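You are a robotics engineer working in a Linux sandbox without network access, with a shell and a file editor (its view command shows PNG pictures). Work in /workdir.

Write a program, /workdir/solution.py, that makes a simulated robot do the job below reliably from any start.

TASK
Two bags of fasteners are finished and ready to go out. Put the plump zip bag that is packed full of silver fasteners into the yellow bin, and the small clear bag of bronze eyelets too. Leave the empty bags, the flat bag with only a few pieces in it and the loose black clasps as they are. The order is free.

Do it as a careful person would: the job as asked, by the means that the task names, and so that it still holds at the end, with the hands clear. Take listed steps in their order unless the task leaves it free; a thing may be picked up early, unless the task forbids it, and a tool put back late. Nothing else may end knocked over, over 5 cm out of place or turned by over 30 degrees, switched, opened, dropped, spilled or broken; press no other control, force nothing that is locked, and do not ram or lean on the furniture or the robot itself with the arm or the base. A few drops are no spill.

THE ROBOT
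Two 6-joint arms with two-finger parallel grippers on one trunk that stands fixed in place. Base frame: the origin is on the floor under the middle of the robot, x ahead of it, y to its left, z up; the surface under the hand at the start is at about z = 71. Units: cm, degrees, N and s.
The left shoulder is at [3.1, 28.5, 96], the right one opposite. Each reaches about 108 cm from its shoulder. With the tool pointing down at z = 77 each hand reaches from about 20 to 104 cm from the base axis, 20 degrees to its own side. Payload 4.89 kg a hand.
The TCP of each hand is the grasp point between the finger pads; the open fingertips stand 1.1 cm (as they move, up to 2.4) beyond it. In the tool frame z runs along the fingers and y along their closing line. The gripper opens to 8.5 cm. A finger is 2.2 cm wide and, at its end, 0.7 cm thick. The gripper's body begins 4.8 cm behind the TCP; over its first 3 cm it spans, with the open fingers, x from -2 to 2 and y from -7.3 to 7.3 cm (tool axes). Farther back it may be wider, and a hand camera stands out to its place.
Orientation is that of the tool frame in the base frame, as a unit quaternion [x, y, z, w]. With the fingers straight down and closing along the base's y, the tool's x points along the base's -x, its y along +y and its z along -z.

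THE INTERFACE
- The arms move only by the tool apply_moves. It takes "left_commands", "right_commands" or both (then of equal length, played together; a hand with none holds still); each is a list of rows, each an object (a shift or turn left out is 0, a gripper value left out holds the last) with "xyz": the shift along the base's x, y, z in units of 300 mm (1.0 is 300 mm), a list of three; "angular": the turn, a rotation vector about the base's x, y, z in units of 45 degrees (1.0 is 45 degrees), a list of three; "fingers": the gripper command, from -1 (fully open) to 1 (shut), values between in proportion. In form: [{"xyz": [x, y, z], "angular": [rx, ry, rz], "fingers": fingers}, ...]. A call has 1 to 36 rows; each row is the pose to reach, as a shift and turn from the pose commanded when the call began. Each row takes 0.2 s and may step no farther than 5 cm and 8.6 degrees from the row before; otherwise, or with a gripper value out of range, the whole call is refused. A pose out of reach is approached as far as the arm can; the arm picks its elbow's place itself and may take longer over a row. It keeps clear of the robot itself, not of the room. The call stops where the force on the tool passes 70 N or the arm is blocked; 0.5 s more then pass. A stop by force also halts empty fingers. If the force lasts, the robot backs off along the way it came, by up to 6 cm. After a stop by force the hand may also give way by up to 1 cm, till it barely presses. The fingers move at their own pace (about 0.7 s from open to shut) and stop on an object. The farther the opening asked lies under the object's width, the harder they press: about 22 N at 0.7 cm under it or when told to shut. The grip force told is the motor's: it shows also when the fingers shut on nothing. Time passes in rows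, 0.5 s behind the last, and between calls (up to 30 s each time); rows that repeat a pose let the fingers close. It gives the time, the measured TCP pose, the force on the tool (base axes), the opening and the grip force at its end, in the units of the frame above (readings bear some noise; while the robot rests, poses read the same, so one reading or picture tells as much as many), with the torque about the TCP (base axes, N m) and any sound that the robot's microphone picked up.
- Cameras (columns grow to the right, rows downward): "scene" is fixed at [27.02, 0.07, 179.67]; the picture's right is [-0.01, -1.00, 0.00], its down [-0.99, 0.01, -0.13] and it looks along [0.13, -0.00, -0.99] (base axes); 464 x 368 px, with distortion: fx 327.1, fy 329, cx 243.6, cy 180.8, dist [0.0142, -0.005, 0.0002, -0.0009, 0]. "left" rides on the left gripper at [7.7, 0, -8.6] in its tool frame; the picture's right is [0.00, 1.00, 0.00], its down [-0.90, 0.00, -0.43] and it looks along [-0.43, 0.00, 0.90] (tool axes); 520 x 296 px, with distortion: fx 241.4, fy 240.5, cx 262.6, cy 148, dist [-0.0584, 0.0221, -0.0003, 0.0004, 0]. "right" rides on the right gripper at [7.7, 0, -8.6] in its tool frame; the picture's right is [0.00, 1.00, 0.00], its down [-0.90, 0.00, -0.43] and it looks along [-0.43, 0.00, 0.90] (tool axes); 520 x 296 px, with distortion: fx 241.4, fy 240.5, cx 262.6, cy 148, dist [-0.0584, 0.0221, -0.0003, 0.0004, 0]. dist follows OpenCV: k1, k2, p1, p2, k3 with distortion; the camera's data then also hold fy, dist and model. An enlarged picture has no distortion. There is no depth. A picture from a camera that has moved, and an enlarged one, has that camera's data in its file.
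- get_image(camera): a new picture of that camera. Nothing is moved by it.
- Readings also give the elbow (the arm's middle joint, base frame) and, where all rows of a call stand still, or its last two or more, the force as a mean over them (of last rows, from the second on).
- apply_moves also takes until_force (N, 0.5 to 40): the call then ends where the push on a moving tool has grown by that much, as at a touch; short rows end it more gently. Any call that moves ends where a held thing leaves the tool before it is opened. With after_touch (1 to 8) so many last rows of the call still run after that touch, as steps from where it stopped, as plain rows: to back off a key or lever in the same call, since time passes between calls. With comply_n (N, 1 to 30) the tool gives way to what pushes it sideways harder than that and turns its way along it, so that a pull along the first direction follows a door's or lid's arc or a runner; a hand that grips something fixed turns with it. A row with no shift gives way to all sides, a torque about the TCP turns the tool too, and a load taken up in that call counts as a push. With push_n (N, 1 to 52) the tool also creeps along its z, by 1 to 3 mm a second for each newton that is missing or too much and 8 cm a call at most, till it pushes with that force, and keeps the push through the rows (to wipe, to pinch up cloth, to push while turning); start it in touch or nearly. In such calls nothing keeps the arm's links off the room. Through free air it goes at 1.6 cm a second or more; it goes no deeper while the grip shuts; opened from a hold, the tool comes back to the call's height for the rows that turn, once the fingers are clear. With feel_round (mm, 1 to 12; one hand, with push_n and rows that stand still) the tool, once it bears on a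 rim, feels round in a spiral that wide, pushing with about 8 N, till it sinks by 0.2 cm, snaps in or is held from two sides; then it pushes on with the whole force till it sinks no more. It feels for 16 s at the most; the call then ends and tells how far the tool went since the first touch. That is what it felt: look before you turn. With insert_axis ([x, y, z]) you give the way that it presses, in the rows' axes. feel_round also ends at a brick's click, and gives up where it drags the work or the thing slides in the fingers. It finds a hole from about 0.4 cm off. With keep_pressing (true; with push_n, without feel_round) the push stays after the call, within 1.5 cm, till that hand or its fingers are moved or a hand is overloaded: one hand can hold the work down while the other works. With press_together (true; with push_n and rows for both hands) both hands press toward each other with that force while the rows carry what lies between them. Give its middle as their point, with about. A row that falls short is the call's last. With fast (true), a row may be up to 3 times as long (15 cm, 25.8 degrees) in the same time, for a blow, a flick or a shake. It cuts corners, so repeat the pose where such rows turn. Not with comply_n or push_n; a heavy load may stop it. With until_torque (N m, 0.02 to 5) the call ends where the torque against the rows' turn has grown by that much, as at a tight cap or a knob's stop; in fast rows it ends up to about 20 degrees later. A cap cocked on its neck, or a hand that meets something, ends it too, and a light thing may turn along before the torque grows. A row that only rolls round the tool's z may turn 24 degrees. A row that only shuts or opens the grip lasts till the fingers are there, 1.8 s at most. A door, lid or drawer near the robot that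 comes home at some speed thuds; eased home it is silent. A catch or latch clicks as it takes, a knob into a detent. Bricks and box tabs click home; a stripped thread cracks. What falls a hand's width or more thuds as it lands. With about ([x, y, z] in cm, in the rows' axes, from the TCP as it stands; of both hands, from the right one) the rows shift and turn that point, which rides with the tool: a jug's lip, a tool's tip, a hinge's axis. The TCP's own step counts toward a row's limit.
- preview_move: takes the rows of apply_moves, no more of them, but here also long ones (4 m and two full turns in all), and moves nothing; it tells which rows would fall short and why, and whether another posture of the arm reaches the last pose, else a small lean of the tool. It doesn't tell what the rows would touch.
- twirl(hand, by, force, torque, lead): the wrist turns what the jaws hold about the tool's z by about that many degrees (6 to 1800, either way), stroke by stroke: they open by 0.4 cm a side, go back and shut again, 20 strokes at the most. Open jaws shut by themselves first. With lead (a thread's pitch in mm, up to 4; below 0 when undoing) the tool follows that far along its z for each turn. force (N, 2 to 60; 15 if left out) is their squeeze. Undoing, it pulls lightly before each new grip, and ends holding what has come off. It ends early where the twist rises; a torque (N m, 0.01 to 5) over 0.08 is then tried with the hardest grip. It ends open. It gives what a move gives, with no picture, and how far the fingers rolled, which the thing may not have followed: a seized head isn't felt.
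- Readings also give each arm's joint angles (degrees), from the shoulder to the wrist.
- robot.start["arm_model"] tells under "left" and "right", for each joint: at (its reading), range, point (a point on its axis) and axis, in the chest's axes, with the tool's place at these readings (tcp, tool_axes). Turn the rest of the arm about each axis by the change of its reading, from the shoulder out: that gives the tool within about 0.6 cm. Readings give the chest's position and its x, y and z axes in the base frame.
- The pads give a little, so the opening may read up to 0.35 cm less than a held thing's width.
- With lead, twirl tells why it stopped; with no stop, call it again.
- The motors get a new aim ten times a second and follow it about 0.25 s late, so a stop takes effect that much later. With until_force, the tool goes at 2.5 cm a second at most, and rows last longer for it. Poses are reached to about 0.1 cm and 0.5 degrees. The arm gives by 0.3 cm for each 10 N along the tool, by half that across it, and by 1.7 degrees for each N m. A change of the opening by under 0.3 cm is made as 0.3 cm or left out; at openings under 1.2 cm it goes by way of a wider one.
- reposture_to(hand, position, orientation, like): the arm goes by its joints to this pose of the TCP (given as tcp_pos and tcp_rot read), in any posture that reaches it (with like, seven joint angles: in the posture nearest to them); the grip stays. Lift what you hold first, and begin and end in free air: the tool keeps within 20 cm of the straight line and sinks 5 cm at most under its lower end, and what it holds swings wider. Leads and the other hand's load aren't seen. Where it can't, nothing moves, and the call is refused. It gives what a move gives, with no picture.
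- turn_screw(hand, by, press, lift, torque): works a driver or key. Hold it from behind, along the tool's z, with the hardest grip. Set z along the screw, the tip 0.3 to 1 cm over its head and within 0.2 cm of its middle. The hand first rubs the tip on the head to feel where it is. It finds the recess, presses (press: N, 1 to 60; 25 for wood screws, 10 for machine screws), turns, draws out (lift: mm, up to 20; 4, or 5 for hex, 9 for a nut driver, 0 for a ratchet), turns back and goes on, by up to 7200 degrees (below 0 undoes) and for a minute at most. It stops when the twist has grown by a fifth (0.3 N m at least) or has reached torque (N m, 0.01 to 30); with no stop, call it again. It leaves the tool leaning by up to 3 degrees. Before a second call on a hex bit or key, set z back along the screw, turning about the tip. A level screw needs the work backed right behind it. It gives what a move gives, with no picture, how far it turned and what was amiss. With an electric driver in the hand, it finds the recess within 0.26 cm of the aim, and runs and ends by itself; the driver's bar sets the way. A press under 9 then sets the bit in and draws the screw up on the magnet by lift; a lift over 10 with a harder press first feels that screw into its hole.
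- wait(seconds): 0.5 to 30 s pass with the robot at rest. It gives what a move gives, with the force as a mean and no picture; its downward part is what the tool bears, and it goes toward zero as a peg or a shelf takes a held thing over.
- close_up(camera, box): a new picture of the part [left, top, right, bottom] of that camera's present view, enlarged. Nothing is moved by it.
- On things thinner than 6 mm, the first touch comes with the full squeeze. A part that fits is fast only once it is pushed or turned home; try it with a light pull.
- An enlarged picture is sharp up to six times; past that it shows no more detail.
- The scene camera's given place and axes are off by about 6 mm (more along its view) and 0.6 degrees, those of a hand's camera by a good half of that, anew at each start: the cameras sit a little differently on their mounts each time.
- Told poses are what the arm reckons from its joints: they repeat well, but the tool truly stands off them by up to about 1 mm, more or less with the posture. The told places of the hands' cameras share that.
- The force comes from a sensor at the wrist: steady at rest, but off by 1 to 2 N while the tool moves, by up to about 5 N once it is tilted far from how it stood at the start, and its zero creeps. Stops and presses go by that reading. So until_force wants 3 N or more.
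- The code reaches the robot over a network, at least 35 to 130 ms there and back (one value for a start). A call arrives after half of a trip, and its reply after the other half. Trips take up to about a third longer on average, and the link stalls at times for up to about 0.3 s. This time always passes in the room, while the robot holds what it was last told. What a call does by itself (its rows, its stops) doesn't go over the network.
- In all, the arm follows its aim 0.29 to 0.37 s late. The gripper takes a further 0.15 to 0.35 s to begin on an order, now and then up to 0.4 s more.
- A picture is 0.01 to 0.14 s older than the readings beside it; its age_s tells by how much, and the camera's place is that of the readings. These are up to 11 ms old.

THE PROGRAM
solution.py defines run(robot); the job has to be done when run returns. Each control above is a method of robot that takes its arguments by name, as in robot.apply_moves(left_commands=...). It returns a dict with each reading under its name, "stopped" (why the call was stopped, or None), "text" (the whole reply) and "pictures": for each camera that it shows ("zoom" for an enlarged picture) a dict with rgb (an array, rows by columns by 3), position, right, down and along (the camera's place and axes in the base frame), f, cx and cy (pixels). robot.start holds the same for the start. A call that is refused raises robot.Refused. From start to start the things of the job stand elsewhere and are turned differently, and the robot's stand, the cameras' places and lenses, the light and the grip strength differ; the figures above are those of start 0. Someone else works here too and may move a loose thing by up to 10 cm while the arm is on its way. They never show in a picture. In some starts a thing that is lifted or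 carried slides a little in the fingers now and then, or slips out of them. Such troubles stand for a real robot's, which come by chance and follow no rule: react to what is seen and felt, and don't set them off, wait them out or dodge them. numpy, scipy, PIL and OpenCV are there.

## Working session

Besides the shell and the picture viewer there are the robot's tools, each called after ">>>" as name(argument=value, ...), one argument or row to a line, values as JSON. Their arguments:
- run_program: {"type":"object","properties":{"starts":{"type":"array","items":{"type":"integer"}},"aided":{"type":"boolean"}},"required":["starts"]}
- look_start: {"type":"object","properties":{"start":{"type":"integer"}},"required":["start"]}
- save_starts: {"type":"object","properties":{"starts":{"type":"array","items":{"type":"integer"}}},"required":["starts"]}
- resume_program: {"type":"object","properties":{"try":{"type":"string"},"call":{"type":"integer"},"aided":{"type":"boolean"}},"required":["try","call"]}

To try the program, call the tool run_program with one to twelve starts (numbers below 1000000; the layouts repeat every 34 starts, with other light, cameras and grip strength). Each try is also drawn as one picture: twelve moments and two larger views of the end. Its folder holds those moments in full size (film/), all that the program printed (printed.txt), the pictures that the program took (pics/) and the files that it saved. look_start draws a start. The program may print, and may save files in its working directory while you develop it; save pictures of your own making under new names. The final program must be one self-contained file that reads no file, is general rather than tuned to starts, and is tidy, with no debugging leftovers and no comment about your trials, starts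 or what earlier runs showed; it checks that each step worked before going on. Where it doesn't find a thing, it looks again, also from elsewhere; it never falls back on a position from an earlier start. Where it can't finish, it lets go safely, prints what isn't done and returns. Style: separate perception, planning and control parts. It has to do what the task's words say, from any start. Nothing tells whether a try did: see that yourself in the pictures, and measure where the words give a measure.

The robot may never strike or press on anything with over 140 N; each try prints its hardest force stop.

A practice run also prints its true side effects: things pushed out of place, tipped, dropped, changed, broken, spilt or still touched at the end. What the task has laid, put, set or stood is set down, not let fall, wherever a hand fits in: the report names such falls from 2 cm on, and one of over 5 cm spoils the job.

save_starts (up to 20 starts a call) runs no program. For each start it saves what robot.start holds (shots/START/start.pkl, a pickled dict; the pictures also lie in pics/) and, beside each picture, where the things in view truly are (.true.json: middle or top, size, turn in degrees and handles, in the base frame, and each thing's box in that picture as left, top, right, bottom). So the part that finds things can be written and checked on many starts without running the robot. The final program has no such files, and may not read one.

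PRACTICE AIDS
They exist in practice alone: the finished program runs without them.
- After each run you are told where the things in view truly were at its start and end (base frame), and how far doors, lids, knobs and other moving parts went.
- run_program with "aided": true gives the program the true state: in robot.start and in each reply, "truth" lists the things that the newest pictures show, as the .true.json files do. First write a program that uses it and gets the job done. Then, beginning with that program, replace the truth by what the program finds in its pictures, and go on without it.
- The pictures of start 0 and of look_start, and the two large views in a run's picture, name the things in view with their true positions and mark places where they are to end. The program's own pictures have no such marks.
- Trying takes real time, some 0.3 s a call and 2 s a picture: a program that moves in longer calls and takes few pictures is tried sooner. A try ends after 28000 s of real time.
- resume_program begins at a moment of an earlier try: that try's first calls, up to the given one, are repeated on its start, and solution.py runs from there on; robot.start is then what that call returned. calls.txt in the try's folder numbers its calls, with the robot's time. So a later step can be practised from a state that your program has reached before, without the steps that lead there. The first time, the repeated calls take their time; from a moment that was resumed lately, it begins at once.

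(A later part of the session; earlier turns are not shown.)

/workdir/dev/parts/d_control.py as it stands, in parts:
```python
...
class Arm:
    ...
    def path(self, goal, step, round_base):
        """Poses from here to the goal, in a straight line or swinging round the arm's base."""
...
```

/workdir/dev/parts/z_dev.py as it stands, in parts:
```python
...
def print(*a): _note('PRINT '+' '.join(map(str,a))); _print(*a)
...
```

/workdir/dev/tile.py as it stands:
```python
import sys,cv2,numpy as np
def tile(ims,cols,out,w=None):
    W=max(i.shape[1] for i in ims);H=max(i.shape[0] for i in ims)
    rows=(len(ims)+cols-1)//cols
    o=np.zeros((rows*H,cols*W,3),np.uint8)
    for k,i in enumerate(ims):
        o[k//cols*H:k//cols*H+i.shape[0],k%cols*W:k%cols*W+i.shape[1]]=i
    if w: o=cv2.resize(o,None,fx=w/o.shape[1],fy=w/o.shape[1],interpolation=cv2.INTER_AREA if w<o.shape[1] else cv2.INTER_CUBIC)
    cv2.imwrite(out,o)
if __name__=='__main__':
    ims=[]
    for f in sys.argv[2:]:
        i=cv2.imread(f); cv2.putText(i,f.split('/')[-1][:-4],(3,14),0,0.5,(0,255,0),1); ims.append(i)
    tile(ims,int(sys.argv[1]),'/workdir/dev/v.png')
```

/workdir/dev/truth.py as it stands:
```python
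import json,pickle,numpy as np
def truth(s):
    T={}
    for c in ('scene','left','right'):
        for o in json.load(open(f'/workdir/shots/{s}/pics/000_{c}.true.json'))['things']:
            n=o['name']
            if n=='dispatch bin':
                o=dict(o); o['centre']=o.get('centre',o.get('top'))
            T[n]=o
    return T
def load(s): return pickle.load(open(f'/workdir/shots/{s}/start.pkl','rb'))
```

View /workdir/dev/v.png

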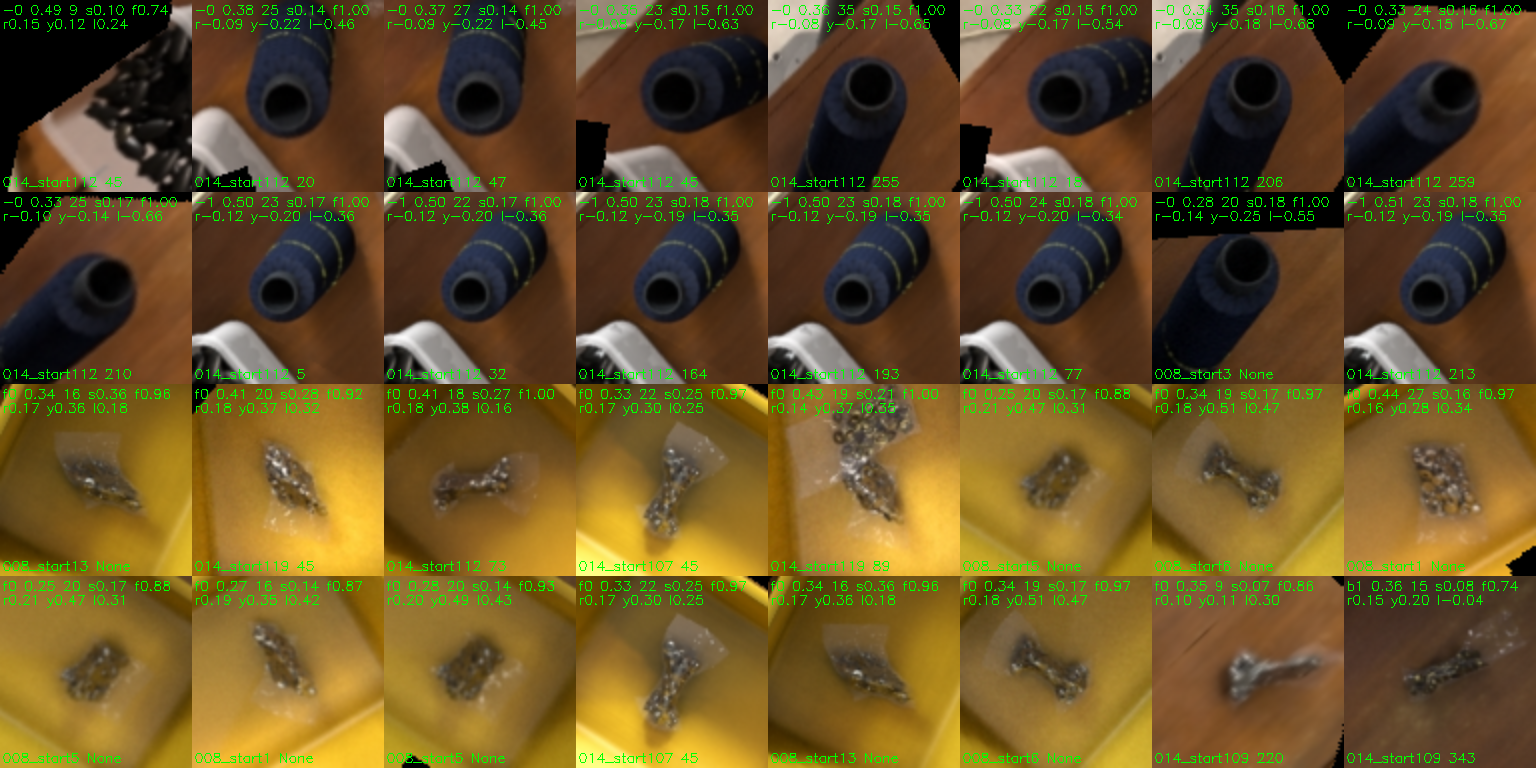

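```bash
cd /workdir/dev; cat exp4.py; cat mk2.py; for d in ../runs/015_*; do echo == $d; cut -c1-170 $d/printed.txt | head -50; done
```

```text
def wrap(a): return (a+180)%360-180
def hd(a): return np.array([np.cos(np.radians(a)),np.sin(np.radians(a)),0])
def run(robot):
    r=R(robot); name='bronze eyelet bag'
    par=PAR[str(robot.start['left_tcp_pos'])]; kind=par[0]
    o=thing(robot.start,name); c=np.array(o['centre']); a=o['yaw']+180
    u=hd(a); v=hd(a+90); ims=[]; notes=[str(par),str(o)]
    def pic(tag):
        st=robot.get_image(camera='right'); im=st['pictures']['right']['rgb'][...,::-1].copy()
        cv2.putText(im,tag,(4,18),0,.6,(0,255,0),2); ims.append(im); b=thing(st,name)
        notes.append(f"{tag} F{r.st['right_force']} g{r.st['right_finger_gap']} d{b and np.round(np.array(b['centre'])-c,1)} {b and b.get('corners')}")
    G=lambda g:1-g/4.25
    r.go('left',[25,68,100])
    if kind=='step':
        _,th,ph,u0,v0,z0=par
        rot=Rot.from_euler('ZX',[wrap(a+ph-90),th],degrees=True)*DOWN
        tip=c+u*u0+v*v0; tip[2]=z0; g=tip-2.43*rot.apply([0,0,1])
        r.go('right',g+[0,0,12],rot,fing=G(8)); r.go('right',g+[0,0,4],rot,step=2); r.go('right',g,rot,step=.5); pic('down')
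        for gap in (7,6.3,5.6,5,4,3,0): r.go('right',g,rot,fing=G(gap),hold=3); pic(f'gap{gap}')
        r.go('right',g+[0,0,9],rot,step=1); pic('up')
    if kind=='touch':
        rot=down(wrap(a)); g=c-4*v+1.5*u; g[2]=86
        r.go('right',g+[0,0,6],rot,fing=1,hold=4); r.go('right',g,rot); pic('above')
        for z in (84,83.5,83,82.6,82.2,81.8,81.4): g[2]=z; r.go('right',g,rot,hold=3); pic(f'z{z}')
        g[2]=90; r.go('right',g,rot); pic('up')
    if kind=='flap':
        _,el,ph,u0,v0,z0=par
        rot=Rot.from_euler('ZX',[wrap(a+ph),90-el],degrees=True)*DOWN; tz=rot.apply([0,0,1]); back=-hd(a+ph+90)
        tip=c+u*u0+v*v0; tip[2]=z0; g=tip-2.43*tz
        r.go('right',g+back*8+[0,0,14],rot,fing=G(4.5)); r.go('right',g+back*6,rot,step=2); pic('pre')
        r.go('right',g,rot,step=.7); pic('in')
        for gap in (3,2,0): r.go('right',g,rot,fing=G(gap),hold=3); pic(f'gap{gap}')
        r.go('right',g+[0,0,3],rot,step=.7); pic('up3'); r.go('right',g+[0,0,8],rot,step=1); pic('up8')
        r.go('right',g+[0,0,14],rot,step=1); pic('up14'); r.go('right',g+[-5,12,14],down(wrap(a+ph)),step=1); pic('vert')
    pickle.dump(ims,open('ims.pkl','wb')); open('notes.txt','w').write('\n'.join(notes)+'\n')
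from truth import *
import sys
P=eval(sys.argv[2])
PAR={str(load(s)['left_tcp_pos']):p for s,p in P.items()}
open('/workdir/solution.py','w').write(open('/workdir/dev/lib.py').read()+f'PAR={PAR}\n'+open('/workdir/dev/'+sys.argv[1]).read())
== ../runs/015_start24
== ../runs/015_start26
== ../runs/015_start27
```

```bash
cd /workdir/dev; cat > lay.py <<'EOF'
from truth import *
import os
for s in range(34):
    if not os.path.isdir(f'/workdir/shots/{s}'): continue
    T=truth(s)
    g=lambda n:(np.round(T[n].get('centre',T[n].get('top'))[:2]).astype(int).tolist() if n in T else None)
    print(s,'snap',g('filled snap bag'),'bin',g('dispatch bin'),T.get('dispatch bin',{}).get('yaw'),'eye',g('bronze eyelet bag'),'cone',g('navy thread cone'))
EOF
python3 lay.py
```

```text
0 snap [41, -4] bin [31, 23] -37.0 eye [75, -19] cone [54, -14]
1 snap [51, 27] bin [34, 13] 31.0 eye [78, -15] cone [58, -10]
2 snap [62, 22] bin [20, 26] 26.0 eye [75, -19] cone [54, -14]
3 snap [65, 20] bin [32, 16] -112.0 eye [75, -19] cone None
4 snap [47, 22] bin [31, 9] -101.0 eye [68, -19] cone [47, -14]
5 snap [57, -22] bin [39, 7] -33.0 eye [44, -66] cone [34, -48]
6 snap [50, 29] bin [40, 13] -132.0 eye [71, -15] cone [50, -10]
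7 snap [33, 11] bin [17, 29] 132.0 eye [71, -15] cone [50, -10]
8 snap [50, -2] bin [31, 23] -128.0 eye [75, -19] cone [54, -14]
9 snap [64, 22] bin [35, 12] -40.0 eye [78, -22] cone [58, -17]
10 snap [51, -11] bin [34, 26] 136.0 eye [78, -22] cone [58, -17]
11 snap [53, -3] bin [32, 24] -146.0 eye [78, -15] cone [58, -10]
12 snap [64, -8] bin [54, 13] 131.0 eye [78, -22] cone [58, -17]
13 snap [62, 16] bin [32, 20] -116.0 eye [75, -19] cone [54, -14]
14 snap [58, 24] bin [29, 20] 178.0 eye [78, -15] cone [58, -10]
15 snap [55, 4] bin [42, 16] 129.0 eye [75, -19] cone [54, -14]
16 snap [54, 26] bin [40, 4] 43.0 eye [78, -15] cone [58, -10]
17 snap [62, 29] bin [30, 27] -85.0 eye [78, -15] cone [58, -10]
18 snap [47, 8] bin [20, 25] 32.0 eye [75, -19] cone [54, -14]
19 snap [50, -2] bin [33, 18] 135.0 eye [75, -19] cone [54, -14]
20 snap [58, 22] bin [21, 29] 46.0 eye [75, -12] cone [54, -7]
21 snap [54, 10] bin [31, 17] 28.0 eye [71, -15] cone [50, -10]
22 snap [60, 2] bin [30, 18] -86.0 eye [78, -22] cone [58, -17]
23 snap [48, -5] bin [29, 13] -162.0 eye [71, -22] cone [50, -17]
24 snap [43, -9] bin [32, 13] -40.0 eye [71, -22] cone None
25 snap [46, -2] bin [26, 19] 0.0 eye [75, -19] cone [54, -14]
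26 snap [45, -8] bin [32, 10] -70.0 eye [78, -22] cone None
27 snap [59, 1] bin [40, 13] 68.0 eye [75, -19] cone None
28 snap [63, 13] bin [31, 20] -143.0 eye [78, -22] cone [58, -17]
29 snap [67, -1] bin [54, 16] 153.0 eye [82, -19] cone [61, -14]
30 snap [51, 20] bin [32, 14] -134.0 eye [78, -22] cone [58, -17]
31 snap [57, 19] bin [38, 9] 144.0 eye [78, -22] cone [58, -17]
32 snap [53, 27] bin [35, 14] 21.0 eye [71, -15] cone None
33 snap [54, 6] bin [27, 18] 177.0 eye [71, -15] cone [50, -10]
```

```bash
cd /workdir/dev; for d in ../runs/015_*; do echo == $d; cut -c1-150 $d/notes.txt | head -14; done; ls ../runs/014_start109
```

```text
== ../runs/015_start24
('step', 27, -10, 0.3, 1, 78.5)
{'name': 'bronze eyelet bag', 'centre': [71.1, -22.3, 79.6], 'size': [5.6, 10.8, 1.7], 'yaw': -170.0, 'tilt': 10, 'foot_top_z': [78.2, 81.0]}
down F[-0.9, -1.6, -0.4] g8.0 d[0. 0. 0.] None
gap7 F[-0.7, -1.5, -0.2] g7.0 d[0. 0. 0.] None
gap6.3 F[-0.7, -1.8, -0.2] g6.32 d[0. 0. 0.] None
gap5.6 F[-1.4, -1.5, -0.6] g5.64 d[ 0.  -0.1 -0.2] [[69.0, -28.1, 79.2], [75.0, -27.2, 79.6], [73.0, -16.6, 80.1], [67.1, -17.6, 79.1]]
gap5 F[-1.1, -1.5, -0.6] g5.0 d[ 0.   0.  -0.2] [[68.8, -28.0, 79.2], [74.8, -27.1, 80.1], [73.1, -16.6, 80.3], [67.4, -17.5, 78.5]]
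gap4 F[-1.0, -1.4, -0.8] g4.04 d[ 0.1  0.  -0.2] [[68.9, -28.0, 79.2], [74.9, -27.1, 80.0], [73.4, -16.7, 80.2], [67.7, -17.6, 78.5]]
gap3 F[-1.2, -1.3, -0.3] g2.8 d[ 0.1  0.  -0.2] [[68.9, -27.9, 79.2], [74.9, -26.8, 80.1], [73.6, -17.0, 80.1], [68.0, -18.0, 78.4]]
gap0 F[-0.6, -2.1, -0.2] g0.36 d[ 0.   0.  -0.2] [[69.7, -27.8, 78.9], [74.9, -25.8, 79.4], [72.7, -17.4, 80.1], [68.8, -18.0, 79.3]]
up F[-1.2, -1.0, -0.7] g0.36 d[0.  0.  8.7] [[69.5, -27.8, 88.1], [74.9, -26.3, 87.6], [72.7, -17.0, 88.3], [68.8, -18.1, 88.2]]
== ../runs/015_start26
('touch',)
{'name': 'bronze eyelet bag', 'centre': [78.1, -22.3, 79.6], 'size': [5.6, 10.8, 1.7], 'yaw': -170.0, 'tilt': 10, 'foot_top_z': [78.2, 81.0]}
above F[0.1, 0.4, 0.7] g0.0 d[0. 0. 0.] None
z84 F[-0.5, -0.1, 1.0] g0.0 d[0. 0. 0.] None
z83.5 F[-0.1, 0.1, 0.9] g0.0 d[0. 0. 0.] None
z83 F[0.0, -0.1, 0.8] g0.0 d[0. 0. 0.] None
z82.6 F[0.5, 0.1, 0.3] g0.0 d[0. 0. 0.] None
z82.2 F[-0.8, 0.3, 0.7] g0.0 d[ 0.5 -0.4 -0.2] [[77.9, -28.7, 79.7], [82.1, -26.4, 80.0], [79.6, -16.8, 80.0], [74.1, -18.6, 78.4]]
z81.8 F[-0.5, 0.3, 0.5] g0.0 d[ 0.4 -0.4 -0.3] [[77.7, -28.8, 79.1], [82.3, -26.8, 79.4], [79.7, -16.8, 80.0], [74.1, -18.6, 78.6]]
z81.4 F[-0.5, -0.1, 0.7] g0.0 d[ 0.4 -0.4 -0.5] [[77.7, -28.7, 78.6], [82.4, -26.6, 78.5], [79.7, -16.8, 80.0], [74.1, -18.6, 78.5]]
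up F[-0.6, 0.4, 0.2] g0.0 d[ 0.4 -0.5 -0.3] [[77.4, -28.8, 79.3], [82.5, -27.0, 79.7], [79.6, -16.9, 80.2], [74.2, -18.5, 78.1]]
== ../runs/015_start27
('flap', 30, 25, 1.0, -2.8, 79.8)
{'name': 'bronze eyelet bag', 'centre': [74.6, -18.8, 79.6], 'size': [5.6, 10.8, 1.7], 'yaw': -170.0, 'tilt': 10, 'foot_top_z': [78.2, 81.0]}
pre F[2.3, -0.4, 3.1] g4.52 d[0. 0. 0.] None
in F[2.4, -0.7, 2.8] g4.52 d[0. 0. 0.] None
gap3 F[2.3, -0.3, 3.1] g3.04 d[0. 0. 0.] None
gap2 F[2.2, -0.5, 3.4] g2.04 d[-0.2  0.  -0.2] [[72.2, -24.4, 79.3], [78.0, -23.6, 80.9], [76.2, -13.1, 80.6], [70.8, -14.0, 78.1]]
gap0 F[1.8, -0.8, 3.1] g0.16 d[-0.2 -0.1 -0.2] [[72.0, -24.4, 79.6], [77.8, -23.5, 81.4], [76.3, -13.4, 80.7], [70.9, -14.0, 78.0]]
up3 F[2.2, -0.4, 2.1] g0.16 d[ 0.  -1.   1.3] [[72.6, -25.4, 82.5], [77.8, -23.6, 84.4], [76.0, -14.1, 80.0], [71.5, -16.5, 76.8]]
up8 F[2.3, -0.7, 2.3] g0.16 d[ 1.  -1.9  5.5] [[72.3, -24.9, 87.4], [77.8, -23.6, 89.4], [79.4, -17.0, 82.3], [72.4, -21.9, 85.6]]
up14 F[2.4, -0.4, 2.8] g0.16 d[ 1.1 -1.8 11.5] [[72.3, -24.8, 93.4], [77.8, -23.5, 95.4], [79.6, -17.1, 88.3], [72.4, -21.8, 91.6]]
vert F[0.2, -0.7, -0.2] g0.16 d[-2.3  7.5  9.9] [[68.3, -14.4, 93.1], [76.1, -8.1, 85.9], [75.8, -7.9, 85.9], [68.1, -14.2, 93.0]]
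calls.txt
film
film.png
log.txt
pics
printed.txt
shots.pkl
solution.py
```

```bash
cd /workdir/dev; cat > v12.py <<'EOF'
import pickle,cv2,sys
from tile import tile
ims=[]
for s in (24,26,27):
    I=pickle.load(open(f'../runs/015_start{s}/ims.pkl','rb'))
    if s==24: ims+=I[:9]
tile(ims,3,'v.png')
EOF
python3 v12.py
```

```text
(no output)
```

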